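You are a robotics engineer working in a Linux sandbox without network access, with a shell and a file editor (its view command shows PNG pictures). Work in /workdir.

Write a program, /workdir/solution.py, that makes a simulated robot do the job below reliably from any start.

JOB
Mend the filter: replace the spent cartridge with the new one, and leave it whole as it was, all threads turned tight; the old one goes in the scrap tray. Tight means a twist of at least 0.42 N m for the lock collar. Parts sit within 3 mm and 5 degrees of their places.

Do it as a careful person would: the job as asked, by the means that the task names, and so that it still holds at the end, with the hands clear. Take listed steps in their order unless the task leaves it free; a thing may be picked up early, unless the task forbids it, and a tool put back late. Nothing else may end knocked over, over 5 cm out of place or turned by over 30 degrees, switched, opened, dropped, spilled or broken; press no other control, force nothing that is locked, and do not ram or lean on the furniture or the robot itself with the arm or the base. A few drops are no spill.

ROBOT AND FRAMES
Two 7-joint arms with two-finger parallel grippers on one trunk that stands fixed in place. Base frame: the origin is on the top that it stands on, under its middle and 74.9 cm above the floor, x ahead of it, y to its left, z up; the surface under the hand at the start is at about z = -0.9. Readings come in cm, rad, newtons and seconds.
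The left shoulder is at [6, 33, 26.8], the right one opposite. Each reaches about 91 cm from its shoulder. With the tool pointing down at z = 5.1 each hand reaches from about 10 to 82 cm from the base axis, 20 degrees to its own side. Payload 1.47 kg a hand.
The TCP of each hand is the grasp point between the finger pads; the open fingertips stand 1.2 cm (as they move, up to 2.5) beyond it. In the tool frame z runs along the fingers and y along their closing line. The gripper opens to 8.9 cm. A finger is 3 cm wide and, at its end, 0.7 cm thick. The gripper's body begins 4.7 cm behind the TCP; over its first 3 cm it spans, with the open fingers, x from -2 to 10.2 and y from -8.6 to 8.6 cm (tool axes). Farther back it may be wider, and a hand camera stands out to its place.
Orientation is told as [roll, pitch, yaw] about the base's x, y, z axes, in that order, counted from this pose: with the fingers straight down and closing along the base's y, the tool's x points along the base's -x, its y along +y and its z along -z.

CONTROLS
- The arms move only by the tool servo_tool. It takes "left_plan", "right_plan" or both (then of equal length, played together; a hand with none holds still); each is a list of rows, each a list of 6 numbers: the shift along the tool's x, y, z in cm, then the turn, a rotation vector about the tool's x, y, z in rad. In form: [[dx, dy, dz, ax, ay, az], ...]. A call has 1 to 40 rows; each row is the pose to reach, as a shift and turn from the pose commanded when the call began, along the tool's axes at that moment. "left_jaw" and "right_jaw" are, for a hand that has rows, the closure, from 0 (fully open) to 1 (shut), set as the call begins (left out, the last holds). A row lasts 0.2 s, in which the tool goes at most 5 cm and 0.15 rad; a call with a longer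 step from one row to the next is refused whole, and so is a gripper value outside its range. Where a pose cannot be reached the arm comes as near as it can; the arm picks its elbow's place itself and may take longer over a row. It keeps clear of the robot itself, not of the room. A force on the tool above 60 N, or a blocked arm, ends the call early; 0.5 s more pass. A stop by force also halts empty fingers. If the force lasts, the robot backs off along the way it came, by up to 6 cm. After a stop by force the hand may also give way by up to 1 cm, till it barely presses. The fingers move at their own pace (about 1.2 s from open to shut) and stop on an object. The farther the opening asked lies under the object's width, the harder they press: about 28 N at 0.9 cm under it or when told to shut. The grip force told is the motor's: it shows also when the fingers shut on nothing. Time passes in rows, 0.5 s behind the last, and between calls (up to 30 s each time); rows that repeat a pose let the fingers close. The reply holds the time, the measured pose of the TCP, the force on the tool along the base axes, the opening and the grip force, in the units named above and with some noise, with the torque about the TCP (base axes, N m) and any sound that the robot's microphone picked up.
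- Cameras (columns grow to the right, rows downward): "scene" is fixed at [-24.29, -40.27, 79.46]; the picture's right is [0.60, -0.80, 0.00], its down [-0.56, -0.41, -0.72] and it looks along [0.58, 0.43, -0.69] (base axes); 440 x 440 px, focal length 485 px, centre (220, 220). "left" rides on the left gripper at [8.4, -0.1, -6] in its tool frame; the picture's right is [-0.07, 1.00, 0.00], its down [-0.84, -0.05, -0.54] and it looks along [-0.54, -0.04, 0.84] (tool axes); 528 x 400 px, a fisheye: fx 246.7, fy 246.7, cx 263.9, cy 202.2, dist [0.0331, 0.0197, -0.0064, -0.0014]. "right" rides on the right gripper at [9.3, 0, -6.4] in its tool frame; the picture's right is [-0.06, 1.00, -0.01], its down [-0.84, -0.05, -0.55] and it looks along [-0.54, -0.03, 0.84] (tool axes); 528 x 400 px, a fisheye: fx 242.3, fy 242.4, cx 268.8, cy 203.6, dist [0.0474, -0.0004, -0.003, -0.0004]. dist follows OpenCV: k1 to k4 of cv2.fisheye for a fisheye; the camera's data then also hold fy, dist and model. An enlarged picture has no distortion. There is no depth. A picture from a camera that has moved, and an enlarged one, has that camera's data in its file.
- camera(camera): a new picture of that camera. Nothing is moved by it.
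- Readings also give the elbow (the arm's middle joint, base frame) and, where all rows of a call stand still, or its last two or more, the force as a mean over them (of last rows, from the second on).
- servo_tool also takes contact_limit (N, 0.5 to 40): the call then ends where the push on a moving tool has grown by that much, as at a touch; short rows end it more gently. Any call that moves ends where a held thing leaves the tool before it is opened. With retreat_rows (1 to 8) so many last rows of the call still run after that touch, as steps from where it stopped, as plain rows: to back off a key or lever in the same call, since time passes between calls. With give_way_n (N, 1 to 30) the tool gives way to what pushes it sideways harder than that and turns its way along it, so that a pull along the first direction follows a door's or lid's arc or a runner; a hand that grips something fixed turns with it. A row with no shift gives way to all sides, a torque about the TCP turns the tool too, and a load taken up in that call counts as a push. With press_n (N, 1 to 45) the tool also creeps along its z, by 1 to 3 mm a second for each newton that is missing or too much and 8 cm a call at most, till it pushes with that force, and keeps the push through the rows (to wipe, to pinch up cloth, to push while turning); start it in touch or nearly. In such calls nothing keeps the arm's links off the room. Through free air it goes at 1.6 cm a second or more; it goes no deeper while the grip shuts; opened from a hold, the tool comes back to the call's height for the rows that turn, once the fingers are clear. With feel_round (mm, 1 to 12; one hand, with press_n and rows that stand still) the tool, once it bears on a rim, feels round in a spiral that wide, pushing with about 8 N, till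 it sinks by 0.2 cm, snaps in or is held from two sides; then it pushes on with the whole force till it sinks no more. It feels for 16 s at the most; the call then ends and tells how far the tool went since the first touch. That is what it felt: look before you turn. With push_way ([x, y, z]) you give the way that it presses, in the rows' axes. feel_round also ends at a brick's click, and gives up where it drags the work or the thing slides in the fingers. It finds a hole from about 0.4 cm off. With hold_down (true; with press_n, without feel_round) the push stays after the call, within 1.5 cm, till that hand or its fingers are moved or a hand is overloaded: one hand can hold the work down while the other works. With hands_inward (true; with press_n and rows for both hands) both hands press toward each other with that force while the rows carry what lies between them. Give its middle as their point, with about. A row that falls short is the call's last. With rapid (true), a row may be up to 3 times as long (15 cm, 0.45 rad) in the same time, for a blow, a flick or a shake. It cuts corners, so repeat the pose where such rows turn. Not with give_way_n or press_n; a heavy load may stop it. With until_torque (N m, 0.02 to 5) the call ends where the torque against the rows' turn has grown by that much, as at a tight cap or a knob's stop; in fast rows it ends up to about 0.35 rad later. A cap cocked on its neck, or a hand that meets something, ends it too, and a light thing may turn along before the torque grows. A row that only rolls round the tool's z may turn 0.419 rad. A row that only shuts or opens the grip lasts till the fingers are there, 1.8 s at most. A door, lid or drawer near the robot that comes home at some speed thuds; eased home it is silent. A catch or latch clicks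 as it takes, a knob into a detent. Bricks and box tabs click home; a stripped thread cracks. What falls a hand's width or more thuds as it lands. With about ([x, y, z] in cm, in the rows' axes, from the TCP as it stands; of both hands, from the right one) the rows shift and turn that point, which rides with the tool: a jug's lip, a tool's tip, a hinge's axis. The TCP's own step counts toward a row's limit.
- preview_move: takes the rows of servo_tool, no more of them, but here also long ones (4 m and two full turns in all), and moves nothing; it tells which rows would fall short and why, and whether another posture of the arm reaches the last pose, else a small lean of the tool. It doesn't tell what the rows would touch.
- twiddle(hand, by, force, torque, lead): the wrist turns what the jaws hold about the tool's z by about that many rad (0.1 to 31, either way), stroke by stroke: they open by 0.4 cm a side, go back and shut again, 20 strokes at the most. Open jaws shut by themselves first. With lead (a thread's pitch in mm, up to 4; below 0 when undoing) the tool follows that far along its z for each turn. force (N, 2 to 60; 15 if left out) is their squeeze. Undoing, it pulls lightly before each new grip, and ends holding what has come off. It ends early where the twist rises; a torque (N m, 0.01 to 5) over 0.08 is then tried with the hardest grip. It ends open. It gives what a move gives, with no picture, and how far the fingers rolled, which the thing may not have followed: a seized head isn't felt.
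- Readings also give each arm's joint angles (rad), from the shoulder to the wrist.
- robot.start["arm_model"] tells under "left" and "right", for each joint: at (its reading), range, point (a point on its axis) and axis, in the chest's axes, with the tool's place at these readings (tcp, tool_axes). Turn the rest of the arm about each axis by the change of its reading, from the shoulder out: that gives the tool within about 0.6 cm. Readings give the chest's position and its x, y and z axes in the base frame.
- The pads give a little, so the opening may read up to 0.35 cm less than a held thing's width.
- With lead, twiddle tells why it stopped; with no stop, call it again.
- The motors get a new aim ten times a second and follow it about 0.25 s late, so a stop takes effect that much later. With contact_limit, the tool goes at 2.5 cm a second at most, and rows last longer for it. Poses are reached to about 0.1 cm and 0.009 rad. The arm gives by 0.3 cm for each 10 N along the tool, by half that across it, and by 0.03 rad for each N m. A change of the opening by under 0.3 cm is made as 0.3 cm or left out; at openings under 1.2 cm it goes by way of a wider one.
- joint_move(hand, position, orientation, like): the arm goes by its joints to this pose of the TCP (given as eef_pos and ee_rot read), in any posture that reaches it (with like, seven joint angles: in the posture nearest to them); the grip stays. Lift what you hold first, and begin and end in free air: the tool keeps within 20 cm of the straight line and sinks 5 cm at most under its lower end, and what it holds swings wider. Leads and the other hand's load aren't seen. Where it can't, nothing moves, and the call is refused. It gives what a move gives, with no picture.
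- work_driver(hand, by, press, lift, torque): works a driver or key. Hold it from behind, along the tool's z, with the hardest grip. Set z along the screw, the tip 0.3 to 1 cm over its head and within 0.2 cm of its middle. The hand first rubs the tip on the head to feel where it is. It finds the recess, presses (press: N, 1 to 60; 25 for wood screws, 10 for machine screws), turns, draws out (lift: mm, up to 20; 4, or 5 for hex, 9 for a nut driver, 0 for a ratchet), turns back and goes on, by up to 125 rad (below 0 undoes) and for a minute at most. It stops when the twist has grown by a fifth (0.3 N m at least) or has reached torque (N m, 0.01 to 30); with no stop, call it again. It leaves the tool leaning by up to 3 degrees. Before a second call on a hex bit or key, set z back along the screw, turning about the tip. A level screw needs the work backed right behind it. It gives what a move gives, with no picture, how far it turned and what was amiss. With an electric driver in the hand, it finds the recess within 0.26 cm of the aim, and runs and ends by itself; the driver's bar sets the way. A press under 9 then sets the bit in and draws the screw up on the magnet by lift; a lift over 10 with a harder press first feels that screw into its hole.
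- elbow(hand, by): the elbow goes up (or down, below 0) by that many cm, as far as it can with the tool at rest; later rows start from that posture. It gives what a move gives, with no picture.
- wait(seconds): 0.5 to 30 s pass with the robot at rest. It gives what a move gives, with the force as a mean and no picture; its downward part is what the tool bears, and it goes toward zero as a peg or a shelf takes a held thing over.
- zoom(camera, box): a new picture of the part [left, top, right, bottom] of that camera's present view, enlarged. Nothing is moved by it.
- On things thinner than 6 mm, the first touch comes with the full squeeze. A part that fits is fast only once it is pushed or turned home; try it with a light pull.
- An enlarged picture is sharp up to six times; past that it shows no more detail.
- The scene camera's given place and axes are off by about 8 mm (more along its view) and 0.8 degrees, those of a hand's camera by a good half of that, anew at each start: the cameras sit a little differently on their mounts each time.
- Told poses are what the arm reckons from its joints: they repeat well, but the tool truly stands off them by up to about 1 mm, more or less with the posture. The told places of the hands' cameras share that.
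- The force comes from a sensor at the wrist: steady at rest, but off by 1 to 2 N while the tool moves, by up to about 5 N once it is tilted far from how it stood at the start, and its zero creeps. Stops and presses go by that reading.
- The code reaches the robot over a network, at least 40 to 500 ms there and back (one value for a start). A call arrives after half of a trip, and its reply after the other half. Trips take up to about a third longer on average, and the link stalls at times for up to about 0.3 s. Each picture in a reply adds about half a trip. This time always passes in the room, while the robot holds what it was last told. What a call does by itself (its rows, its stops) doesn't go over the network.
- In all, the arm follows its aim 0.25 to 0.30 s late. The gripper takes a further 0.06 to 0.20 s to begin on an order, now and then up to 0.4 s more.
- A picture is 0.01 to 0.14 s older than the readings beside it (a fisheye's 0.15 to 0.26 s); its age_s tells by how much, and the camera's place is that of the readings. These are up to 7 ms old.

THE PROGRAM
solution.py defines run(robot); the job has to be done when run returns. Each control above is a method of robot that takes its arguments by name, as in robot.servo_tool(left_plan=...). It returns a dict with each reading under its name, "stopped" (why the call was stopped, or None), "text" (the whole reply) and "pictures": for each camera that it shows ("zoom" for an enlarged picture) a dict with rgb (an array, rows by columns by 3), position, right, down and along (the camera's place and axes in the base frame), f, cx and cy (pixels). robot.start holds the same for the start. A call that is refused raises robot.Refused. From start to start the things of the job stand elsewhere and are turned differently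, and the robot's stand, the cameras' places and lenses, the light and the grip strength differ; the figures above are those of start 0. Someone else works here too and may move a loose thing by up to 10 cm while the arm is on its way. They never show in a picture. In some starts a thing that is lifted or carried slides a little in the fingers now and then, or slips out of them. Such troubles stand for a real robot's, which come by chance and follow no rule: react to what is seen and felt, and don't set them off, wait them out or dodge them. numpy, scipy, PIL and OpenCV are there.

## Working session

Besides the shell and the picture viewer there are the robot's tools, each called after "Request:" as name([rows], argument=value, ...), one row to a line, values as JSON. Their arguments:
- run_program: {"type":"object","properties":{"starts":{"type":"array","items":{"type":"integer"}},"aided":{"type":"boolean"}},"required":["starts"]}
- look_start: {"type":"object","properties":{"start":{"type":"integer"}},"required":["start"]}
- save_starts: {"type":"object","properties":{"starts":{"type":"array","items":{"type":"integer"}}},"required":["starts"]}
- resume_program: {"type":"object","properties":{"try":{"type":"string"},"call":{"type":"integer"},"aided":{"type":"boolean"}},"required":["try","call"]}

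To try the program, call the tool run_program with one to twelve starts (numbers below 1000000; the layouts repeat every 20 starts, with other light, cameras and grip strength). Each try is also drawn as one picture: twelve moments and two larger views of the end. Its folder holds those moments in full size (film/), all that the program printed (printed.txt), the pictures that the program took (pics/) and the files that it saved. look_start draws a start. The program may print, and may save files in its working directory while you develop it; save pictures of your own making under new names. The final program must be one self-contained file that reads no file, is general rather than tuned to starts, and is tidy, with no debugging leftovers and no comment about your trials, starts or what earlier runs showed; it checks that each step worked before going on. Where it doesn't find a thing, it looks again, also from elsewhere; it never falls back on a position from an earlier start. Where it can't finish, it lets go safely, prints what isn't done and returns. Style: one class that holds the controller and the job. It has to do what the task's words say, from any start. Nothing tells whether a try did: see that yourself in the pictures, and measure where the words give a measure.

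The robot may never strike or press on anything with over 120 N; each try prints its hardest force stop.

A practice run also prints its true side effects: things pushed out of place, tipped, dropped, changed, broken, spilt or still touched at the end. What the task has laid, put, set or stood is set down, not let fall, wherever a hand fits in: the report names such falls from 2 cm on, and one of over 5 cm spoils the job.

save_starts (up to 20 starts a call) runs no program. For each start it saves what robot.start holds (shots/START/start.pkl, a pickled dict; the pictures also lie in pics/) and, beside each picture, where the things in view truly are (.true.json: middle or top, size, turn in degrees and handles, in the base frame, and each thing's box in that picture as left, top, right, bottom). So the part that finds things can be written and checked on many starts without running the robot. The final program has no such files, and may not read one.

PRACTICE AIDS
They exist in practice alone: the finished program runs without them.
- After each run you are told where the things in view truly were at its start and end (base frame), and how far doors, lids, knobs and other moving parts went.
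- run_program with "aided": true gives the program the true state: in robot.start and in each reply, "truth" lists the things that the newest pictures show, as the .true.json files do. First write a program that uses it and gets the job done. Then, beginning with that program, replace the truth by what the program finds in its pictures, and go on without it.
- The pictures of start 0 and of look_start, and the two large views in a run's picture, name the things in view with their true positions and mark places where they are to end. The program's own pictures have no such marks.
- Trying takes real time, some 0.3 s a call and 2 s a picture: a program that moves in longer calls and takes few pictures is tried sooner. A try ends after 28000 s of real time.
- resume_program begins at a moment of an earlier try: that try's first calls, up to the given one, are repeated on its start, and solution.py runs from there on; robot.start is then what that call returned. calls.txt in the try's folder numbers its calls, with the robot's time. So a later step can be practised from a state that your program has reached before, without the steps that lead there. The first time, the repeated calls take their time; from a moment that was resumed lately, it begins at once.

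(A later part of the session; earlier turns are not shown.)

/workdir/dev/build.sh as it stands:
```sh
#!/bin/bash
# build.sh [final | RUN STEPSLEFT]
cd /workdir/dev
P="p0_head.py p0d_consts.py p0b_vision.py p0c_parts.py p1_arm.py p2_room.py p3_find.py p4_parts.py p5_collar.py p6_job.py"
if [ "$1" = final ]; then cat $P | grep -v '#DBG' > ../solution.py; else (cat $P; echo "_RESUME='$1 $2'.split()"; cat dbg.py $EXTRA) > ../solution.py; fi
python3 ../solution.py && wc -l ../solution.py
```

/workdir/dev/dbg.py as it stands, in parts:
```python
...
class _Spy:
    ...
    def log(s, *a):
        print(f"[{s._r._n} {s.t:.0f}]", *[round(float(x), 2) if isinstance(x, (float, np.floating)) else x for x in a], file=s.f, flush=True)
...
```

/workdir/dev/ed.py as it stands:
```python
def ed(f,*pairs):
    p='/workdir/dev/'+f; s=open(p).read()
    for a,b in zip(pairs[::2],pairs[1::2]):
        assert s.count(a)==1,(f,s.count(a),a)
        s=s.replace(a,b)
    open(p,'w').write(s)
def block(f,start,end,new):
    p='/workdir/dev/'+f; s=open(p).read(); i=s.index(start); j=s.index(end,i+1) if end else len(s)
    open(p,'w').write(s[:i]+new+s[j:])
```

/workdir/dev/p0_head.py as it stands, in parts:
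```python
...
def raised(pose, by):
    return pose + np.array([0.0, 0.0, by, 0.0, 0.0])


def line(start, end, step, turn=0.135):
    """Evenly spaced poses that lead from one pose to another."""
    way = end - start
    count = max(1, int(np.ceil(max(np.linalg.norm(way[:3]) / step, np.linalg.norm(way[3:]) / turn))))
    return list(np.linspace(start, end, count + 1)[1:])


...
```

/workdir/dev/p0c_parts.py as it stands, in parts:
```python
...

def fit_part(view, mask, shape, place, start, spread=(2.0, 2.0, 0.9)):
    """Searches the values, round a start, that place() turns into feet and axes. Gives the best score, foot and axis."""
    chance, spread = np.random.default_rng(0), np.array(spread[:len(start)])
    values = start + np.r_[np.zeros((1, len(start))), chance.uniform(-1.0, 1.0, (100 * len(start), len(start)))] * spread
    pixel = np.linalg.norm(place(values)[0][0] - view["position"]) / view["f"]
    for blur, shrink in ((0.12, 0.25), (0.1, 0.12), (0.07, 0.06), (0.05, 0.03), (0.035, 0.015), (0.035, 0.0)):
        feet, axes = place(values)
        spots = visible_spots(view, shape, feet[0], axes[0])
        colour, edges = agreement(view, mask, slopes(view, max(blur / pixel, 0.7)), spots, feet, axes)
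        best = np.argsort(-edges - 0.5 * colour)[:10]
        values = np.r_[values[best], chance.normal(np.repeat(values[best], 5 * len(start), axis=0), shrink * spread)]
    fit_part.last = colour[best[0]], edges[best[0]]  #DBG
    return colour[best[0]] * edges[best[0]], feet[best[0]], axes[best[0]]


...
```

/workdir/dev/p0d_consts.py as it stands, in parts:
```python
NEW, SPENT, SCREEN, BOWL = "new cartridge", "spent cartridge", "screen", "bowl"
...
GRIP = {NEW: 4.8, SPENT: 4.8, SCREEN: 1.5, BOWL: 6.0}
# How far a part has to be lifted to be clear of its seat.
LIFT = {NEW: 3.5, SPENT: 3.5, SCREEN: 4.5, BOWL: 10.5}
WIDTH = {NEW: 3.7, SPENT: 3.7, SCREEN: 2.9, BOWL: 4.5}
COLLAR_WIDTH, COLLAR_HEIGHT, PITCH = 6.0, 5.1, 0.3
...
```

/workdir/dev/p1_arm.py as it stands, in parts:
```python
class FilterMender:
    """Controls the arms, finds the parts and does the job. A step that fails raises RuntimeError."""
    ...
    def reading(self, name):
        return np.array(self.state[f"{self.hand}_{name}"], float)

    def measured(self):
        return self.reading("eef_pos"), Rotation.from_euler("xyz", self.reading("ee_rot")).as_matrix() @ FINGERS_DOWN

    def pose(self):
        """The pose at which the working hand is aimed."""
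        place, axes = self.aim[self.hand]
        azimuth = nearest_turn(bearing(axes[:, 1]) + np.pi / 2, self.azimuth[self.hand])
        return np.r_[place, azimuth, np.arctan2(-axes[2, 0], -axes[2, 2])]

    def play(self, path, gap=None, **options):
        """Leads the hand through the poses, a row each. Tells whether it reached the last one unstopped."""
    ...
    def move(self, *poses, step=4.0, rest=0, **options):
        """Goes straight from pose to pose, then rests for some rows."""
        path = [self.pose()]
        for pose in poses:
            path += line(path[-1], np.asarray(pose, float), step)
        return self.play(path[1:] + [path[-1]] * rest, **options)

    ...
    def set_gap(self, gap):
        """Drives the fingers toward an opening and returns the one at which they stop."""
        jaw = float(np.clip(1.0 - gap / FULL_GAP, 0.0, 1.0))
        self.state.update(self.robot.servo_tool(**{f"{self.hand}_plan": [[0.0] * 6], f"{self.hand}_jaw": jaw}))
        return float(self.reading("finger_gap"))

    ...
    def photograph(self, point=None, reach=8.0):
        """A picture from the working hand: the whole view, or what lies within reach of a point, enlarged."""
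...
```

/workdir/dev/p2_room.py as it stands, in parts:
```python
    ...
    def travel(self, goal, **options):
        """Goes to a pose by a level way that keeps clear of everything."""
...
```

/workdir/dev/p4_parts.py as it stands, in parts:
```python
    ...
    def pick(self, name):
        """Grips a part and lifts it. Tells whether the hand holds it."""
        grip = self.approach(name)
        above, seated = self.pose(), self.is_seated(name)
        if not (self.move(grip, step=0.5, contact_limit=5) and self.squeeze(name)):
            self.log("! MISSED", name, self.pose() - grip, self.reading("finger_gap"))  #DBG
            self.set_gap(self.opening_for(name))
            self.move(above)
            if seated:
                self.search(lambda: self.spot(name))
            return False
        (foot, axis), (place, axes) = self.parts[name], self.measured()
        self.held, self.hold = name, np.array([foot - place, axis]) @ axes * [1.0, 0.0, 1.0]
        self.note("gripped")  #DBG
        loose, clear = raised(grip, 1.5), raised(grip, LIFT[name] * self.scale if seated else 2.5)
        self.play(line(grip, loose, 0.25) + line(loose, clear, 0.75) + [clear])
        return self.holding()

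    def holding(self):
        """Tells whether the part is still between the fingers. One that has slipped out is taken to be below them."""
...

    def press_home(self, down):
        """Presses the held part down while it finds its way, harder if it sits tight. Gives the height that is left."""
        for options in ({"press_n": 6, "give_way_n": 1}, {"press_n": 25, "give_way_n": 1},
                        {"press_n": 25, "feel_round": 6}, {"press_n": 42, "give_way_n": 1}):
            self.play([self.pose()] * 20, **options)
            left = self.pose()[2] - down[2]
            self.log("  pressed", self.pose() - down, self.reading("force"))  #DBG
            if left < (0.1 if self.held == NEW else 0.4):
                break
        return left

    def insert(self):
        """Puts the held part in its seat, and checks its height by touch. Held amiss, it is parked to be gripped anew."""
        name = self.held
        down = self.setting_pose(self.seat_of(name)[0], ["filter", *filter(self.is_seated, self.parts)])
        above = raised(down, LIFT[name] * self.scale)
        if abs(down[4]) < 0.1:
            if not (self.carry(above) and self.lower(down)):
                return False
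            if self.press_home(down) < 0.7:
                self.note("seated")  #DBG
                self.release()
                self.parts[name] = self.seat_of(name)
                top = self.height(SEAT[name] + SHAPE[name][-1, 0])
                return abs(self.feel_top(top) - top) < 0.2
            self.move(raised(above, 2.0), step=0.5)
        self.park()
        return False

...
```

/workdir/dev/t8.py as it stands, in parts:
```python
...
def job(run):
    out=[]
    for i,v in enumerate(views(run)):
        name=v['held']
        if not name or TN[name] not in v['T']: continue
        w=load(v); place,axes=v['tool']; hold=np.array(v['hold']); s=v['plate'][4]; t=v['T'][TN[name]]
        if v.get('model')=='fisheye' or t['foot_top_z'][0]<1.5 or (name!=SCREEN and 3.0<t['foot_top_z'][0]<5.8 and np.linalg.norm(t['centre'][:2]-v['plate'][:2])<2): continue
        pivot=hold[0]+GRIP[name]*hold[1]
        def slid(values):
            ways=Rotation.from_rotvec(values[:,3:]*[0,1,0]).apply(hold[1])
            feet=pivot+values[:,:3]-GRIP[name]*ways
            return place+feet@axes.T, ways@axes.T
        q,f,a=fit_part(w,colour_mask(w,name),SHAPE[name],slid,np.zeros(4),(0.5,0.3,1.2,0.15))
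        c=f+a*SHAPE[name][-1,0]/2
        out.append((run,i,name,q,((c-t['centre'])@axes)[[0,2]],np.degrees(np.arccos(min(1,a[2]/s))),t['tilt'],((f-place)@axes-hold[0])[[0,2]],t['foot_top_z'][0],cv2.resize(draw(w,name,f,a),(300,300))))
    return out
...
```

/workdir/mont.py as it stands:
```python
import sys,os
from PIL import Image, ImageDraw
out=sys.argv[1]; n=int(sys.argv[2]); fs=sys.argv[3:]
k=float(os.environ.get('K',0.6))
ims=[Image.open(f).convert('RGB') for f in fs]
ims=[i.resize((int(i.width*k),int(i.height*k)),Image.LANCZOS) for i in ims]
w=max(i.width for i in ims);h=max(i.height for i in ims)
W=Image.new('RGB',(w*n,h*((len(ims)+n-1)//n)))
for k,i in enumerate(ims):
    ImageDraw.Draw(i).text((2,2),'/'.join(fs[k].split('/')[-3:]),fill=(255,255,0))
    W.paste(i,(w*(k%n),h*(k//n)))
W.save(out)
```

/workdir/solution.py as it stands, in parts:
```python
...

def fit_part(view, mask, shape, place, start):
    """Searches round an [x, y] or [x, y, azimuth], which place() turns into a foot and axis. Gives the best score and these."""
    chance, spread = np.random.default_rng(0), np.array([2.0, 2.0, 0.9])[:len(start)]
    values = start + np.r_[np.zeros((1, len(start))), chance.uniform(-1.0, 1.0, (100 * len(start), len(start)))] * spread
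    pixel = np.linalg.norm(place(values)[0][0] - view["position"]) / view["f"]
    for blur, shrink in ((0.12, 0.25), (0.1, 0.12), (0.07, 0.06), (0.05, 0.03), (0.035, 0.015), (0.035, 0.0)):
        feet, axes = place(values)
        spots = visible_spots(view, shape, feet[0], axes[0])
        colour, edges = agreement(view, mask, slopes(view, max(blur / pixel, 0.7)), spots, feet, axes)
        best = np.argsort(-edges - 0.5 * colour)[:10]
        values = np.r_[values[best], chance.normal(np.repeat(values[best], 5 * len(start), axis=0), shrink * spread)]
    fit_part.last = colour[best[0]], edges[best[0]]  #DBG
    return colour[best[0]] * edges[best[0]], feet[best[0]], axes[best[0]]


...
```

View /workdir/pics/m.png

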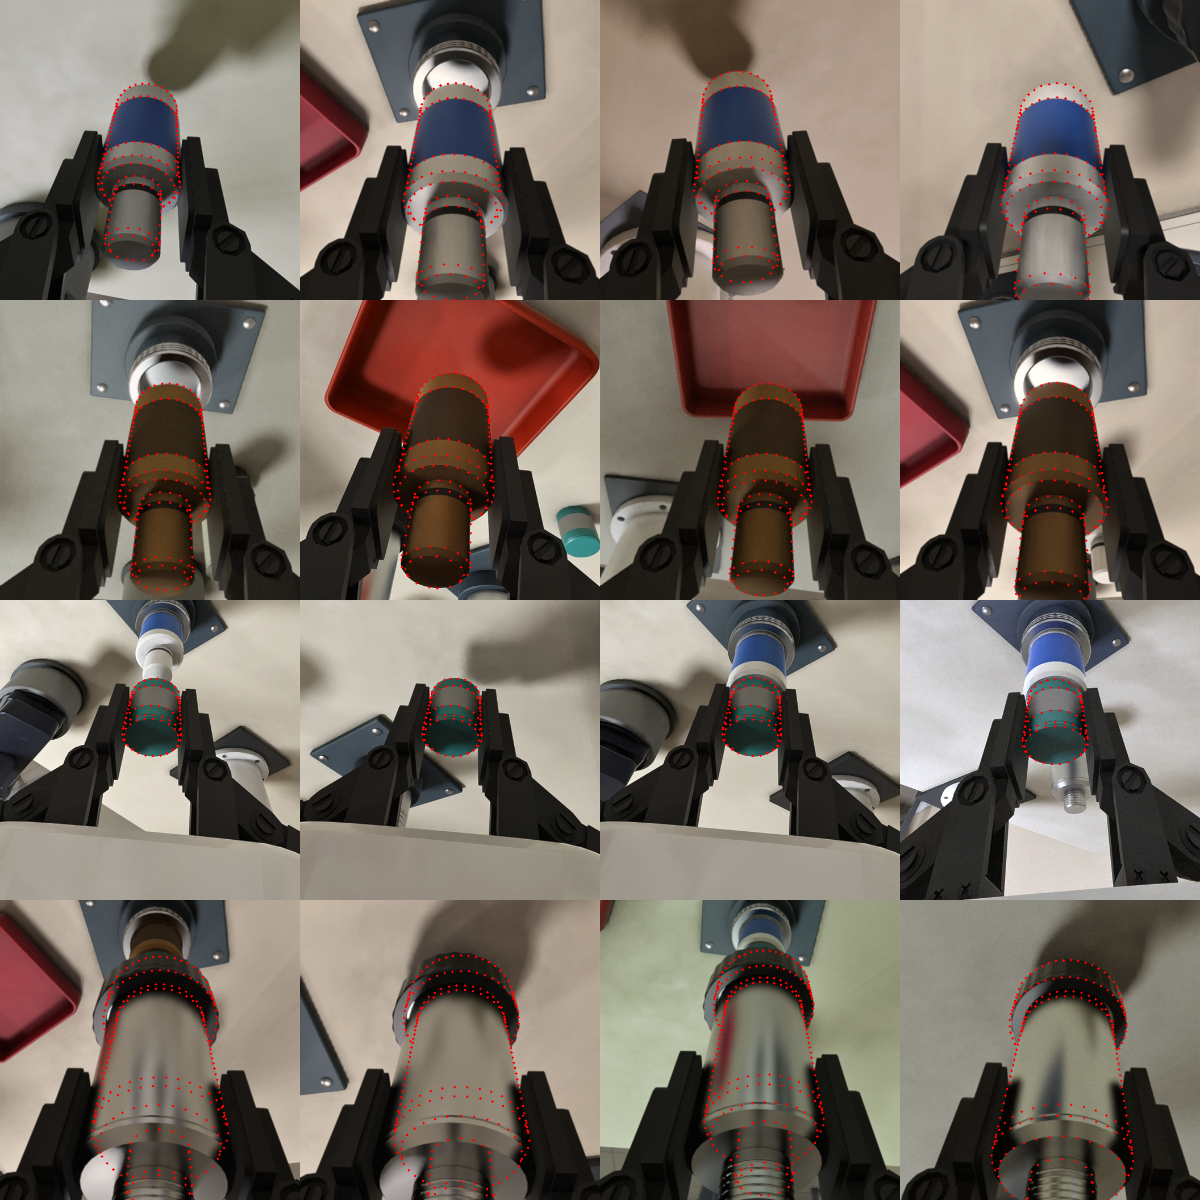

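```bash
cd /workdir && python3 - <<'EOF'
exec(open('/workdir/dev/ed.py').read())
ed('t8.py','(0.5,0.3,1.2,0.15)','(0.0,0.3,1.2,0.15)')
EOF
python3 dev/t8.py '021*' | tr -s ' '; python3 dev/t8.py '018*' | tr -s ' '
```

```text
new cartridge 39 
 [[ 0.25 0.28 0.36 0.4 0.42]
 [-0.12 -0.1 -0.03 0.07 0.13]
 [-0.15 -0.07 0.03 0.09 0.14]
 [-0.09 0.25 0.66 1.42 1.98]
 [-0.15 -0.11 -0.06 -0.03 -0.01]
 [-0.15 -0.08 -0.03 0.05 0.87]]
 021_start63 34 [ 0.32 0.12 -0.15 0.19 0. -0.01 0. 2. ]
 021_start60 33 [ 0.37 0.09 0.14 1.14 0. -0.09 0.03 1.6 ]
 021_start66 34 [ 0.36 -0.06 0.14 0.91 1. -0.05 -0.03 6.2 ]
 021_start53 34 [ 0.25 0.01 -0.02 1.98 0. -0.13 -0.07 6.8 ]
spent cartridge 50 
 [[ 0.05 0.21 0.34 0.42 0.44]
 [-0.08 -0.06 -0.02 0.08 0.15]
 [-0.12 -0.09 0.05 0.15 0.25]
 [-0.82 -0.55 0.47 1.13 2.08]
 [-0.18 -0.09 -0.05 0. 0.11]
 [-0.15 -0.09 0.02 0.09 0.46]]
 021_start60 26 [ 0.29 0.08 0.25 0.56 0. -0.04 0.11 3.9 ]
 021_start60 23 [ 0.4 0.08 0.18 0.82 0. -0.07 0.09 8.4 ]
 021_start60 25 [ 0.39 0.07 0.18 0.77 0. -0.06 0.09 8.4 ]
 021_start61 29 [ 0.37 -0. 0.01 0.95 0. -0.07 -0.08 6.6 ]
screen 84 
 [[ 0.17 0.24 0.33 0.38 0.42]
 [-0.2 -0.11 0.02 0.12 0.17]
 [-0.07 -0.01 0.1 0.22 0.3 ]
 [-0.77 0.16 0.53 1.06 1.48]
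 [-0.04 -0.03 -0.01 0.01 0.03]
 [-0.09 -0.03 0.06 0.18 0.23]]
 021_start60 18 [ 0.38 -0.02 0.3 0.88 0. -0.02 0.2 2.1 ]
 021_start42 20 [ 0.32 -0.12 0.3 1.02 1. -0.02 0.17 2.3 ]
 021_start42 18 [ 0.36 -0.2 0.28 0.38 1. -0.01 0.15 8.7 ]
 021_start61 48 [ 0.37 0.02 -0.02 1.35 0. -0.04 -0.05 13.3 ]
bowl 49 
 [[ 0.12 0.14 0.18 0.29 0.3 ]
 [-0.18 -0.12 -0.02 0.06 0.1 ]
 [-0.11 -0.04 0.05 0.27 1.56]
 [-0.62 0.19 0.58 1.68 3.94]
 [-0.38 -0.09 0.03 0.14 0.18]
 [-0.11 -0.07 0.01 0.23 1.48]]
 021_start69 55 [ 0.16 -0.06 1.56 3.06 0. -0.33 1.48 15.9 ]
 021_start69 54 [ 0.17 -0.06 0.85 1.55 0. -0.17 0.72 1.8 ]
 021_start64 13 [ 0.29 0.03 0.51 3.25 0. -0.35 0.46 15.8 ]
 021_start53 48 [ 0.14 0.01 -0.01 1.2 1. -0.09 -0.03 14.7 ]
new cartridge 28 
 [[ 0.24 0.26 0.31 0.37 0.4 ]
 [-0.15 -0.09 0.01 0.11 0.12]
 [-0.06 -0.06 0.01 0.06 0.12]
 [ 0.08 0.38 0.75 1.18 1.42]
 [-0.11 -0.09 -0.07 -0.02 -0.01]
 [-0.15 -0.09 -0.02 0.1 0.14]]
 018_start54 37 [ 0.37 -0.15 0.01 0.75 0. -0.04 0.14 1.8 ]
 018_start44 38 [ 0.35 0.12 0.12 1.2 0. -0.08 -0.01 6.8 ]
 018_start52 45 [ 0.27 -0.12 -0.06 1.16 0. -0.06 -0.15 6.9 ]
 018_start59 13 [ 0.28 0. 0.01 0.62 0. -0.06 -0.04 1.8 ]
spent cartridge 40 
 [[ 0.13 0.21 0.32 0.38 0.46]
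 [-0.21 -0.11 0.05 0.1 0.12]
 [-0.11 -0.08 0.02 0.09 0.21]
 [-1.89 -0.77 0.51 1.14 1.55]
 [-0.13 -0.1 -0.03 0.01 0.02]
 [-0.17 -0.12 0.01 0.12 0.18]]
 018_start54 30 [ 0.46 -0.21 0.02 0.47 0. 0. 0.18 8.6 ]
 018_start54 28 [ 0.46 -0.21 0.01 0.58 0. 0.01 0.18 8.6 ]
 018_start44 27 [ 0.26 0.01 0.21 0.34 0. -0.03 0.12 6.9 ]
 018_start53 27 [ 0.37 0.01 -0. 0.25 1. -0.03 0.02 7.1 ]
screen 80 
 [[ 0.13 0.22 0.33 0.38 0.42]
 [-0.18 -0.07 0.04 0.13 0.2 ]
 [-0.08 0.03 0.09 0.18 0.26]
 [-0.88 0.18 0.64 1.48 2.47]
 [-0.07 -0.04 -0.02 0. 0.03]
 [-0.06 -0.02 0.06 0.18 0.22]]
 018_start44 20 [ 0.35 -0.05 0.26 1.77 0. -0.04 0.16 14.7 ]
 018_start44 19 [ 0.35 -0.07 0.24 1.74 0. -0.04 0.19 11. ]
 018_start58 28 [ 0.39 -0.03 0.23 0.88 0. -0.02 0.18 1.9 ]
 018_start52 55 [ 0.22 0.01 0.02 1.2 0. -0.03 -0.03 10.3 ]
bowl 45 
 [[ 0.12 0.14 0.19 0.29 0.31]
 [-0.21 -0.13 0.01 0.08 0.15]
 [-0.26 -0.13 0.06 0.18 1.12]
 [-0.67 0.12 0.6 1.62 5.73]
 [-0.61 -0.14 0.02 0.14 0.21]
 [-0.26 -0.15 0.03 0.15 0.88]]
 018_start52 19 [ 0.14 -0.16 1.12 5.47 0. -0.6 0.88 6.1 ]
 018_start59 61 [ 0.15 -0.13 0.82 5.73 0. -0.61 0.8 14.8 ]
 018_start54 54 [ 0.14 -0.21 0.53 0.91 0. -0.06 0.72 14.6 ]
 018_start58 20 [ 0.19 -0. 0.01 0.12 0. -0. 0.04 14.9 ]
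```

```bash
cd /workdir && cat > /tmp/e.py <<'EOF'
exec(open('/workdir/dev/ed.py').read())
ed('p0c_parts.py','''def fit_part(view, mask, shape, place, start, spread=(2.0, 2.0, 0.9)):
    """Searches the values, round a start, that place() turns into feet and axes. Gives the best score, foot and axis."""
    chance, spread = np.random.default_rng(0), np.array(spread[:len(start)])
''','''def fit_part(view, mask, shape, place, start):
    """Searches round an [x, y] or [x, y, azimuth], which place() turns into a foot and axis. Gives the best score and these."""
    chance, spread = np.random.default_rng(0), np.array([2.0, 2.0, 0.9])[:len(start)]
''')
ed('p0d_consts.py','''# How far a part has to be lifted to be clear of its seat.
LIFT = {NEW: 3.5, SPENT: 3.5, SCREEN: 4.5, BOWL: 10.5}
''','''# Heights of a part over its seat: where it is well clear, and below which it has entered and can't fall off.
CLEAR = {NEW: 3.5, SPENT: 3.5, SCREEN: 5.0, BOWL: 11.5}
ENTERED = {NEW: 1.05, SCREEN: 2.0, BOWL: 3.0}
''')
block('p4_parts.py','    def press_home(self','    def insert(self','''    def press_home(self, down):
        """Presses the held part down while it finds its way, and eases off. Tells whether it has entered its seat."""
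        def press(force, **options):
            self.play([self.pose()] * 20, press_n=force, **options)
            self.log("  pressed", force, self.pose() - down, self.reading("force"))  #DBG
            return (self.pose()[2] - down[2]) / self.scale

        left = press(6, give_way_n=1)
        if left > ENTERED[self.held]:
            left = press(8, feel_round=6)
        for force in (25, 42):
            if self.held == NEW and left > 0.1:
                left = press(force, give_way_n=1)
        return press(2, give_way_n=1) < ENTERED[self.held]

''')
ed('p4_parts.py','self.press_home(down) < 0.7','self.press_home(down)','raised(grip, LIFT[name]','raised(grip, CLEAR[name]','raised(down, LIFT[name]','raised(down, CLEAR[name]')
EOF
python3 /tmp/e.py; cat > dev/x2.py <<'E'
def _mend(self):
    self.resume([0]*11); self.state.update(self.robot.start); self.aim['right']=self.measured()
    def T(tag,pic=False):
        t=''
        if pic: self.photograph(np.r_[self.axis,6.0],5); t=[(t['centre'],t['tilt'],t['foot_top_z']) for t in (self.robot.T['filter bowl'],self.robot.T['lock collar'])]
        print(tag,self.measured()[0]-g[:3],self.reading('force'),self.reading('ft_torque'),t,str(self.state['stopped'])[:90])
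    g=np.r_[31.37,1.47,12.21,0.04,0]
    for o in ((0,0),(0.1,0),(0,0.1),(-0.1,0),(0,-0.1),(0.2,0),(-0.2,0),(0,0.2),(0,-0.2)):
        d=g+np.r_[o,0,0,0]
        near=raised(d,1.5)
        self.play(line(self.pose(), near, 0.4) + line(near, raised(d, -1.0), 0.15), contact_limit=3); T(o,1)
        self.move(raised(g,3),step=0.3); T(' up')
FilterMender.mend=_mend
E
EXTRA=x2.py dev/build.sh 021_start53 2
```

```text
1127 ../solution.py
```

Request:
resume_program(try="021_start53", call=220, aided=true)

```text
start 53: the program ran to its end; ended at 466 s after 27 calls; force stops 0; side effects: sf bowl is still touched; picture: runs/022_start53/film.png
truly, at the start (base frame, cm): new cartridge middle [30.1, -14.1, 3.8], turned -160.0 degrees; filter bowl middle [31.4, 1.4, 9.5], turned -95.0 degrees; lock collar middle [31.4, 1.4, 4.5], turned -95.0 degrees; scrap top [31.6, 24.2, 0.0], turned -84.0 degrees; scrap tray middle [31.6, 24.2, 1.0], turned -84.0 degrees; leaflet middle [66.9, 7.2, 12.2], turned -88.0 degrees
truly, at the end (base frame, cm): new cartridge middle [31.4, 1.4, 7.7], turned -162.0 degrees; filter bowl middle [31.3, 1.4, 12.5], turned -121.0 degrees; lock collar middle [31.3, 1.5, 7.5], turned -30.0 degrees; spent cartridge middle [31.9, 24.3, 4.2], turned -93.0 degrees; scrap top [31.6, 24.2, 0.0], turned -84.0 degrees; scrap tray middle [31.6, 24.2, 1.0], turned -84.0 degrees; leaflet middle [66.9, 7.2, 12.2], turned -88.0 degrees
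the force on the tool changed by as much as was asked; the
 up [-0.01  0.    3.01] [ 0.   0.2 -0.9] [-0.01  0.01  0.  ]  None
(0.1, 0) [ 0.15 -0.02  0.98] [ 0.6  0.4 -0.5] [-0.02 -0.03  0.01] [([31.5, 1.5, 10.5], 1, [5.5, 15.4]), ([31.3, 1.4, 6.1], 11, [4.3, 7.8])] stopped in row 10 (right hand): the force on the tool changed by as much as was asked; the
 up [0.   0.   3.02] [ 2.4 -0.8 -1.3] [-0.13 -0.13  0.  ]  None
(0, 0.1) [0.01 0.03 0.98] [ 1.1 -0.6  0.3] [-0.08 -0.11  0.  ] [([31.3, 1.5, 10.5], 0, [5.6, 15.4]), ([31.2, 1.5, 6.0], 10, [4.4, 7.7])] stopped in row 10 (right hand): the force on the tool changed by as much as was asked; the
 up [-0.06  0.01  2.97] [ 0.9 -0.1 -0.9] [-0.06  0.01  0.  ]  None
(-0.1, 0) [-0.07 -0.01  0.92] [ 1.9 -0.7 -1.3] [-0.08 -0.15  0.  ] [([31.3, 1.5, 10.5], 0, [5.5, 15.4]), ([31.2, 1.4, 6.1], 9, [4.4, 7.7])] stopped in row 10 (right hand): the force on the tool changed by as much as was asked; the
 up [-0.07  0.08  2.99] [ 0.   0.1 -0.8] [-0.05  0.01 -0.01]  None
(0, -0.1) [-0.02  0.    0.05] [ 0.1 -0.1  0.4] [-0.02  0.03  0.01] [([31.3, 1.5, 9.6], 1, [4.6, 14.5]), ([31.4, 1.4, 5.4], 0, [4.4, 6.4])] stopped in row 16 (right hand): the force on the tool changed by as much as was asked; the
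 up [-0.04 -0.01  3.01] [ 0.2  0.3 -0.7] [-0.05  0.04  0.  ]  None
(0.2, 0) [ 0.08 -0.03  1.45] [-0.9  0.3 -1. ] [-0.03  0.1  -0.01] [([31.4, 1.4, 10.9], 0, [6.0, 15.9]), ([31.5, 1.4, 5.9], 0, [5.0, 6.9])] stopped in row 6 (right hand): the force on the tool changed by as much as was asked; the 
 up [ 0.05 -0.01  2.99] [-0.4  0.3 -0.6] [-0.05  0.07  0.  ]  None
(-0.2, 0) [-0.09 -0.05  0.86] [ 0.1  0.1 -0.6] [ 0.    0.01 -0.01] [([31.3, 1.4, 10.3], 1, [5.4, 15.3]), ([31.4, 1.4, 5.4], 0, [4.4, 6.4])] stopped in row 10 (right hand): the force on the tool changed by as much as was asked; the
 up [-0.07 -0.01  3.09] [-0.1  0.2 -0.7] [-0.03  0.01 -0.01]  None
(0, 0.2) [-0.01  0.05  2.32] [-0.6 -1.3 -0.4] [-0.11  0.06  0.  ] [([31.3, 1.5, 11.8], 1, [6.8, 16.7]), ([31.4, 1.5, 6.8], 1, [5.8, 7.8])] stopped in row 4 (right hand): the force on the tool changed by as much as was asked; the 
 up [-0.01  0.03  2.99] [-0.2 -0.3 -0.8] [-0.02  0.01 -0.01]  None
(0, -0.2) [ 0.04 -0.12  0.04] [-0.1  0.3  0.3] [-0.04  0.03  0.  ] [([31.4, 1.3, 9.5], 0, [4.6, 14.4]), ([31.4, 1.4, 5.4], 0, [4.4, 6.4])] stopped in row 16 (right hand): the force on the tool changed by as much as was asked; the
 up [-0.07 -0.02  3.04] [ 0.   0.2 -0.8] [-0.03  0.03  0.  ]  None
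```

```bash
cd /workdir && for d in runs/01[78]* runs/021*; do awk '/== 2 /,/== 1 /' $d/log.txt | grep -E " left|T lock" | tail -4 | sed -E 's/.*T lock collar.*tilt ([0-9]+) .*/t\1/; s/.* left /L/' | tr '\n' ' '; echo -n "| "; done; head -3 runs/022_start53/printed.txt | cut -c1-250; ls runs/022_start53/pics/*zoom*.png | head -20; python3 mont.py pics/m.png 3 $(ls runs/022_start53/pics/*zoom*.png | tail -9 | head -3)
```

```text
t0 t0 L4.41 t0 | | t0 t0 t0 L0.04 | | t0 t1 t0 L-0.0 | t0 t0 t0 L0.01 | t0 t0 t0 L0.01 | t0 t0 t0 L0.05 | t1 t0 t0 L0.01 | t0 t0 t0 L0.03 | | t0 t0 t0 L-0.01 | t0 t0 t0 L0.83 | t0 t0 t0 L0.11 | t0 t0 t0 L1.03 | | t0 t0 t0 L-0.0 | t1 t1 t0 L0.16 | t0 t0 t0 L0.02 | t0 t0 t0 L0.01 | t1 t0 t0 L0.02 | t0 t0 t0 L-0.02 | t0 t0 t0 L0.03 | t1 t3 L1.06 t0 | t0 t1 t0 L0.01 | t0 t0 t0 L0.1 | t0 t0 t0 L-0.01 | t0 t0 t0 L0.16 | t0 t0 t0 L0.09 | t0 t0 t0 L0.03 | t0 t1 t0 L0.0 | t1 t1 L4.44 t0 | t0 t0 t0 L0.89 | t0 t0 t0 L0.3 | (0, 0) [0.03 0.02 0.02] [0.  0.3 0. ] [-0.02  0.02  0.  ] [([31.4, 1.5, 9.5], 0, [4.6, 14.4]), ([31.4, 1.4, 5.4], 0, [4.4, 6.4])] stopped in row 34 (right hand): the force on the tool changed by as much as was asked; the
 up [-0.01  0.    3.01] [ 0.   0.2 -0.9] [-0.01  0.01  0.  ]  None
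(0.1, 0) [ 0.15 -0.02  0.98] [ 0.6  0.4 -0.5] [-0.02 -0.03  0.01] [([31.5, 1.5, 10.5], 1, [5.5, 15.4]), ([31.3, 1.4, 6.1], 11, [4.3, 7.8])] stopped in row 10 (right hand): the force on the tool changed by as much as was asked; the
runs/022_start53/pics/263_zoom.png
runs/022_start53/pics/267_zoom.png
runs/022_start53/pics/270_zoom.png
runs/022_start53/pics/273_zoom.png
runs/022_start53/pics/276_zoom.png
runs/022_start53/pics/279_zoom.png
runs/022_start53/pics/283_zoom.png
runs/022_start53/pics/286_zoom.png
runs/022_start53/pics/289_zoom.png
```

View /workdir/pics/m.png

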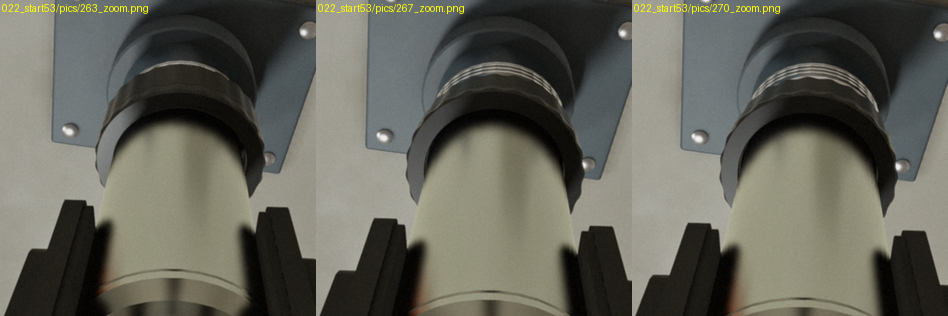

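```bash
cd /workdir && sed -i 's/SCREEN: 2.0, BOWL: 3.0}/SCREEN: 2.0, BOWL: 0.7}/' dev/p0d_consts.py && cat > dev/x2.py <<'E'
def _mend(self):
    self.resume([0]*11); self.state.update(self.robot.start); self.aim['right']=self.measured(); self.held=BOWL
    FilterMender.log=lambda s,*a: print(*a) if 'pressed' in a[0] else None
    def T(tag):
        self.photograph(np.r_[self.axis,6.0],5); t=[(t['centre'],t['tilt']) for t in (self.robot.T['filter bowl'],self.robot.T['lock collar'])]
        print(tag,self.measured()[0]-g[:3],t,'60 N' in str(self.state['stopped']))
    g=np.r_[31.37,1.47,12.21,0.04,0]
    for o in ((0,0),(0.1,0),(0.2,0),(0.15,0.15),(0.3,-0.1),(-0.3,0.2),(0.15,0)):
        d=g+np.r_[o,0,0,0]
        self.move(raised(g,3),step=0.3); self.move(raised(d,3),rest=2)
        near=raised(d,1.5)
        self.play(line(self.pose(), near, 0.4) + line(near, raised(d, -1.0), 0.15), contact_limit=3); T(o)
        T(self.press_home(g))
FilterMender.mend=_mend
E
EXTRA=x2.py dev/build.sh 021_start53 2
```

```text
1128 ../solution.py
```

Request:
resume_program(try="021_start53", call=220, aided=true)

```text
start 53: the program ran to its end; ended at 538 s after 49 calls; force stops 0; side effects: sf bowl is still touched; picture: runs/023_start53/film.png
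truly, at the start (base frame, cm): new cartridge middle [30.1, -14.1, 3.8], turned -160.0 degrees; filter bowl middle [31.4, 1.4, 9.5], turned -95.0 degrees; lock collar middle [31.4, 1.4, 4.5], turned -95.0 degrees; scrap top [31.6, 24.2, 0.0], turned -84.0 degrees; scrap tray middle [31.6, 24.2, 1.0], turned -84.0 degrees; leaflet middle [66.9, 7.2, 12.2], turned -88.0 degrees
truly, at the end (base frame, cm): filter bowl middle [31.3, 1.4, 9.5], turned -121.0 degrees; lock collar middle [31.4, 1.4, 5.4], turned -30.0 degrees; spent cartridge middle [31.9, 24.3, 4.2], turned -93.0 degrees; scrap top [31.6, 24.2, 0.0], turned -84.0 degrees; scrap tray middle [31.6, 24.2, 1.0], turned -84.0 degrees; leaflet middle [66.9, 7.2, 12.2], turned -88.0 degrees
(0, 0) [ 0.04  0.   -0.02] [([31.4, 1.5, 9.5], 0), ([31.4, 1.4, 5.4], 0)] False
  pressed 6 [ 0.05  0.   -0.02  0.   -0.  ] [1.4 1.2 3.8]
  pressed 2 [-0.05 -0.03  0.01  0.   -0.01] [0.2 0.4 0.2]
True [-0.05 -0.03  0.01] [([31.3, 1.4, 9.5], 0), ([31.4, 1.4, 5.4], 0)] False
(0.1, 0) [ 0.06 -0.02 -0.21] [([31.4, 1.5, 9.5], 1), ([31.4, 1.4, 5.4], 0)] False
  pressed 6 [ 0.01  0.   -0.23 -0.   -0.01] [ 0.1 -0.3  6.4]
  pressed 2 [-0.07 -0.04 -0.21  0.02 -0.02] [-0.4  1.   0.7]
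True [-0.07 -0.04 -0.21] [([31.4, 1.4, 9.6], 1), ([31.4, 1.4, 5.4], 0)] False
(0.2, 0) [ 0.19 -0.03  1.44] [([31.6, 1.4, 11.2], 1), ([31.5, 1.5, 6.2], 1)] False
  pressed 6 [ 0.14 -0.05 -0.21 -0.   -0.01] [-1.  -0.3  5.3]
  pressed 2 [ 0.01 -0.1  -0.19  0.01 -0.01] [-0.3 -0.2  2.6]
True [ 0.01 -0.1  -0.19] [([31.4, 1.4, 9.6], 1), ([31.4, 1.4, 5.4], 0)] False
(0.15, 0.15) [0.16 0.08 2.32] [([31.5, 1.5, 12.1], 1), ([31.5, 1.5, 7.1], 1)] False
  pressed 6 [ 0.08 -0.08 -0.13 -0.    0.  ] [-0.9 -1.1  5.3]
  pressed 2 [ 0.05 -0.11 -0.14 -0.   -0.  ] [0.2 0.3 0.3]
True [ 0.05 -0.11 -0.14] [([31.4, 1.4, 9.6], 1), ([31.4, 1.4, 5.4], 0)] False
(0.3, -0.1) [ 0.33 -0.09 -0.03] [([31.6, 1.4, 9.6], 2), ([31.4, 1.4, 5.4], 0)] False
  pressed 6 [ 0.23 -0.1  -0.06  0.   -0.01] [0.1 0.7 4.2]
  pressed 2 [ 0.24 -0.14 -0.04  0.   -0.  ] [0.  0.6 2.8]
True [ 0.24 -0.14 -0.04] [([31.5, 1.3, 9.6], 2), ([31.4, 1.4, 5.4], 0)] False
(-0.3, 0.2) [-0.34  0.11  0.67] [([31.1, 1.5, 10.2], 4), ([31.4, 1.4, 5.4], 0)] False
  pressed 6 [ 0.01 -0.04  0.02  0.    0.05] [2.2 0.2 4.1]
  pressed 2 [ 0.05 -0.06 -0.01  0.    0.06] [ 2.2 -1.   0.7]
True [ 0.05 -0.06 -0.01] [([31.3, 1.4, 9.5], 0), ([31.4, 1.4, 5.4], 0)] False
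(0.15, 0) [0.07 0.02 1.25] [([31.4, 1.5, 10.8], 0), ([31.5, 1.5, 5.8], 0)] False
  pressed 6 [ 0.07 -0.03  0.06 -0.   -0.01] [-1.1 -0.3  5.5]
  pressed 2 [-0.04 -0.14  0.06  0.   -0.01] [0.4 0.2 0.7]
True [-0.04 -0.14  0.06] [([31.3, 1.4, 9.5], 1), ([31.4, 1.4, 5.4], 0)] False
```

```bash
cd /workdir && head -16 runs/023_start53/printed.txt | cut -c1-200
```

```text
(0, 0) [ 0.04  0.   -0.02] [([31.4, 1.5, 9.5], 0), ([31.4, 1.4, 5.4], 0)] False
  pressed 6 [ 0.05  0.   -0.02  0.   -0.  ] [1.4 1.2 3.8]
  pressed 2 [-0.05 -0.03  0.01  0.   -0.01] [0.2 0.4 0.2]
True [-0.05 -0.03  0.01] [([31.3, 1.4, 9.5], 0), ([31.4, 1.4, 5.4], 0)] False
(0.1, 0) [ 0.06 -0.02 -0.21] [([31.4, 1.5, 9.5], 1), ([31.4, 1.4, 5.4], 0)] False
  pressed 6 [ 0.01  0.   -0.23 -0.   -0.01] [ 0.1 -0.3  6.4]
  pressed 2 [-0.07 -0.04 -0.21  0.02 -0.02] [-0.4  1.   0.7]
True [-0.07 -0.04 -0.21] [([31.4, 1.4, 9.6], 1), ([31.4, 1.4, 5.4], 0)] False
(0.2, 0) [ 0.19 -0.03  1.44] [([31.6, 1.4, 11.2], 1), ([31.5, 1.5, 6.2], 1)] False
  pressed 6 [ 0.14 -0.05 -0.21 -0.   -0.01] [-1.  -0.3  5.3]
  pressed 2 [ 0.01 -0.1  -0.19  0.01 -0.01] [-0.3 -0.2  2.6]
True [ 0.01 -0.1  -0.19] [([31.4, 1.4, 9.6], 1), ([31.4, 1.4, 5.4], 0)] False
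(0.15, 0.15) [0.16 0.08 2.32] [([31.5, 1.5, 12.1], 1), ([31.5, 1.5, 7.1], 1)] False
  pressed 6 [ 0.08 -0.08 -0.13 -0.    0.  ] [-0.9 -1.1  5.3]
  pressed 2 [ 0.05 -0.11 -0.14 -0.   -0.  ] [0.2 0.3 0.3]
True [ 0.05 -0.11 -0.14] [([31.4, 1.4, 9.6], 1), ([31.4, 1.4, 5.4], 0)] False
```

```bash
cd /workdir && cat > dev/x3.py <<'E'
_carry=FilterMender.carry; _done=set(); _cp=FilterMender.checkpoint; _S={}
def _cp2(self,steps):
    _S['step']=len(steps); _cp(self,steps)
    if len(steps)==1: raise RuntimeError('enough')
FilterMender.checkpoint=_cp2
def _c(self,pose):
    st=_S['step']; rng=np.random.default_rng(int(abs(self.table*1e4))+st)
    if st not in _done:
        _done.add(st)
        if rng.random()<{9:.7,7:.15,6:.5,5:.5,4:.7,3:.6,2:.6}[st]:
            p=self.pose(); f=rng.uniform(0.0,0.45) if st in (9,4,3,2) else rng.uniform(0.5,1.0)
            q=p+(pose-p)*f; q[2]=max(p[2],pose[2]); 
            if st in (4,3,2) and rng.random()<.5: q=raised(p,rng.uniform(0,5))
            self.travel(q); q=self.pose(); q[4]+=rng.choice([0,0.2,-0.4]); self.move(q)
            self.log('! DROP',self.held,q); self.set_gap(7)
            return self.holding()
    return _carry(self,pose)
FilterMender.carry=_c
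E
EXTRA=x3.py dev/build.sh
```

```text
1132 ../solution.py
```

Request:
run_program(starts=[43,46,50,52,54,57,59,68], aided=true)

```text
start 43: the program ran to its end; ended at 284 s after 135 calls; force stops 0; side effects: sf bowl was dropped, not set down; picture: runs/024_start43/film.png
truly, at the start (base frame, cm): new cartridge middle [34.9, -2.4, 4.1], turned 44.0 degrees; filter bowl middle [35.4, -11.5, 10.2], turned -80.0 degrees; lock collar middle [35.4, -11.5, 4.8], turned -80.0 degrees; scrap top [26.8, 11.4, -0.1], turned -106.0 degrees; scrap tray middle [26.8, 11.4, 1.0], turned -106.0 degrees; leaflet middle [66.2, -5.9, 12.9], turned -63.0 degrees
truly, at the end (base frame, cm): new cartridge middle [34.9, -2.4, 4.1], turned 44.0 degrees; sediment screen middle [35.4, -11.5, 11.7], turned -80.0 degrees; filter bowl middle [20.5, -23.0, 2.2], turned -66.0 degrees; lock collar middle [22.5, -20.3, 2.6], turned -28.0 degrees; spent cartridge middle [35.4, -11.5, 8.3], turned -80.0 degrees; scrap top [26.8, 11.4, -0.1], turned -106.0 degrees
Stopped: the hand doesn't get over the bowl. Not done: take the bowl off; take the screen off; put the spent cartridge in the scrap tray; put the new cartridge in; put the screen back; put the bowl back; screw the lock collar tight.

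start 46: the program ran to its end; ended at 344 s after 188 calls; force stops 0; side effects: sf screen is still touched; picture: runs/024_start46/film.png
truly, at the start (base frame, cm): new cartridge middle [19.1, -5.2, 3.2], turned -146.0 degrees; filter bowl middle [29.4, 10.0, 8.8], turned -87.0 degrees; lock collar middle [29.4, 10.0, 3.9], turned -87.0 degrees; scrap top [29.0, 32.7, -0.6], turned -85.0 degrees; scrap tray middle [29.0, 32.7, 0.6], turned -85.0 degrees
truly, at the end (base frame, cm): new cartridge middle [19.1, -5.2, 3.2], turned -146.0 degrees; sediment screen middle [15.7, 5.5, 22.1], turned -81.0 degrees; filter bowl middle [35.4, -3.5, 3.9], turned -86.0 degrees; lock collar middle [35.4, -3.5, 0.0], turned 99.0 degrees; spent cartridge middle [29.4, 10.0, 7.0], turned -87.0 degrees; scrap top [29.0, 32.7, -0.6], turned -85.0 degrees; scrap tray middle [29.0, 32.7, 0.6], turned -85.0 degrees
Stopped: the screen couldn't be put in its place. Not done: take the screen off; put the spent cartridge in the scrap tray; put the new cartridge in; put the screen back; put the bowl back; screw the lock collar tight.

start 50: the program ran to its end; ended at 340 s after 189 calls; force stops 0; side effects: sf spent was dropped, not set down; picture: runs/024_start50/film.png
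truly, at the start (base frame, cm): new cartridge middle [37.8, -8.8, 4.6], turned 23.0 degrees; filter bowl middle [31.0, -3.3, 10.9], turned -94.0 degrees; lock collar middle [31.0, -3.3, 5.3], turned -94.0 degrees; scrap top [35.1, 24.6, 0.2], turned -62.0 degrees; scrap tray middle [35.1, 24.6, 1.4], turned -62.0 degrees; leaflet middle [62.1, -15.4, 13.5], turned -91.0 degrees
truly, at the end (base frame, cm): new cartridge middle [37.8, -8.8, 4.6], turned 23.0 degrees; sediment screen middle [17.6, 2.6, 1.4], turned -106.0 degrees; filter bowl middle [25.0, -16.8, 5.3], turned -95.0 degrees; lock collar middle [25.0, -16.8, 0.9], turned -74.0 degrees; spent cartridge middle [33.9, 28.3, 2.2], turned 134.0 degrees; scrap top [35.6, 24.8, 0.2], turned -63.0 degrees; scrap tray middle [35.6, 24.8, 1.4], turned -63.0 degrees
Stopped: the hand doesn't get over the spent cartridge. Not done: put the spent cartridge in the scrap tray; put the new cartridge in; put the screen back; put the bowl back; screw the lock collar tight.

start 52: the program ran to its end; ended at 500 s after 265 calls; force stops 1, the hardest at 69 N; side effects: sf spent was dropped, not set down; picture: runs/024_start52/film.png
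truly, at the start (base frame, cm): new cartridge middle [42.3, -13.2, 4.3], turned 95.0 degrees; filter bowl middle [33.7, -2.7, 10.4], turned -83.0 degrees; lock collar middle [33.7, -2.7, 5.0], turned -83.0 degrees; scrap top [25.2, 15.3, 0.2], turned -68.0 degrees; scrap tray middle [25.2, 15.3, 1.3], turned -68.0 degrees; leaflet middle [65.9, 5.9, 13.0], turned -75.0 degrees
truly, at the end (base frame, cm): new cartridge middle [18.6, -4.2, 4.3], turned 93.0 degrees; sediment screen middle [47.2, -8.7, 1.3], turned -83.0 degrees; filter bowl middle [27.7, -16.2, 5.0], turned -84.0 degrees; lock collar middle [27.7, -16.2, 0.8], turned -93.0 degrees; spent cartridge middle [7.0, 23.5, 1.7], turned 128.0 degrees; scrap top [25.4, 15.4, 0.2], turned -68.0 degrees; leaflet middle [65.9, 5.9, 13.0], turned -75.0 degrees
Stopped: the hand doesn't get over the spent cartridge. Not done: put the spent cartridge in the scrap tray; put the new cartridge in; put the screen back; put the bowl back; screw the lock collar tight.

start 54: the program ran to its end; ended at 435 s after 244 calls; force stops 0; side effects: none; picture: runs/024_start54/film.png
truly, at the start (base frame, cm): new cartridge middle [26.4, -28.7, 3.6], turned 150.0 degrees; filter bowl middle [32.9, -8.3, 9.4], turned -93.0 degrees; lock collar middle [32.9, -8.3, 4.3], turned -93.0 degrees; scrap top [23.6, 6.7, -0.3], turned -120.0 degrees; leaflet middle [68.6, -18.9, 13.3], turned -92.0 degrees; scrap tray middle [23.6, 6.7, 0.7], turned -120.0 degrees
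truly, at the end (base frame, cm): new cartridge middle [33.5, -27.2, 1.1], turned 101.0 degrees; sediment screen middle [43.1, 2.4, 0.8], turned -96.0 degrees; filter bowl middle [39.7, -21.4, 4.3], turned -92.0 degrees; lock collar middle [39.5, -21.4, 0.3], turned -2.0 degrees; spent cartridge middle [23.9, 6.7, 4.0], turned -96.0 degrees; scrap top [23.6, 6.7, -0.3], turned -120.0 degrees; leaflet middle [68.6, -18.9, 13.3], turned -92.0 degrees
Stopped: the new cartridge couldn't be put in its place. Not done: put the new cartridge in; put the screen back; put the bowl back; screw the lock collar tight.

start 57: the program ran to its end; ended at 410 s after 216 calls; force stops 0; side effects: none; picture: runs/024_start57/film.png
truly, at the start (base frame, cm): new cartridge middle [17.6, -16.1, 3.5], turned -148.0 degrees; filter bowl middle [29.1, -3.7, 9.2], turned -96.0 degrees; lock collar middle [29.1, -3.7, 4.2], turned -96.0 degrees; scrap top [31.8, 12.8, -0.3], turned -93.0 degrees; leaflet middle [58.2, -9.5, 13.2], turned -110.0 degrees; scrap tray middle [31.8, 12.8, 0.7], turned -93.0 degrees
truly, at the end (base frame, cm): new cartridge middle [11.2, -17.5, 1.1], turned -80.0 degrees; sediment screen middle [15.6, 6.9, 0.7], turned -97.0 degrees; filter bowl middle [29.1, -18.6, 4.2], turned -97.0 degrees; lock collar middle [29.1, -18.6, 0.3], turned 84.0 degrees; spent cartridge middle [31.7, 11.9, 3.9], turned -127.0 degrees; scrap top [32.1, 12.7, -0.3], turned -92.0 degrees
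Stopped: the hand doesn't get over the new cartridge. Not done: put the new cartridge in; put the screen back; put the bowl back; screw the lock collar tight.

start 59: the program ran to its end; ended at 407 s after 254 calls; force stops 0; side effects: sf screen is still touched; picture: runs/024_start59/film.png
truly, at the start (base frame, cm): new cartridge middle [30.3, -11.7, 3.6], turned 28.0 degrees; filter bowl middle [24.7, 0.8, 9.5], turned -99.0 degrees; lock collar middle [24.7, 0.8, 4.3], turned -99.0 degrees; scrap top [14.5, 13.4, -0.3], turned -105.0 degrees; leaflet middle [50.7, -13.9, 12.9], turned -98.0 degrees; scrap tray middle [14.5, 13.4, 0.8], turned -105.0 degrees
truly, at the end (base frame, cm): new cartridge middle [32.1, 14.3, 3.6], turned 37.0 degrees; sediment screen middle [1.0, -19.7, 33.7], turned 46.0 degrees; filter bowl middle [24.7, -14.1, 4.3], turned -98.0 degrees; lock collar middle [24.6, -14.1, 0.3], turned -175.0 degrees; spent cartridge middle [24.7, 0.8, 7.6], turned -99.0 degrees; scrap top [14.5, 13.4, -0.3], turned -105.0 degrees
Stopped: the screen couldn't be put in its place. Not done: take the screen off; put the spent cartridge in the scrap tray; put the new cartridge in; put the screen back; put the bowl back; screw the lock collar tight.

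start 68: the program ran to its end; ended at 913 s after 423 calls; force stops 0; side effects: none; picture: runs/024_start68/film.png
truly, at the start (base frame, cm): new cartridge middle [39.5, -7.2, 3.6], turned 115.0 degrees; filter bowl middle [27.3, 13.2, 9.2], turned -79.0 degrees; lock collar middle [27.3, 13.2, 4.2], turned -79.0 degrees; scrap top [23.6, 32.7, -0.2], turned -97.0 degrees; leaflet middle [60.8, 8.3, 13.0], turned -70.0 degrees; scrap tray middle [23.6, 32.7, 0.9], turned -97.0 degrees
truly, at the end (base frame, cm): new cartridge middle [27.3, 13.2, 7.4], turned 114.0 degrees; sediment screen middle [37.8, 2.7, 0.8], turned -142.0 degrees; filter bowl middle [21.3, -0.2, 4.2], turned -79.0 degrees; lock collar middle [21.3, -0.2, 0.3], turned -85.0 degrees; spent cartridge middle [23.6, 32.8, 4.0], turned -78.0 degrees; scrap top [23.6, 32.7, -0.2], turned -97.0 degrees; leaflet middle [60.8, 8.3, 13.0], turned -70.0 degrees; scrap tray middle [23.6, 32.7, 0.9], turned -97.0 degrees
Stopped: the screen couldn't be put in its place. Not done: put the screen back; put the bowl back; screw the lock collar tight.
```

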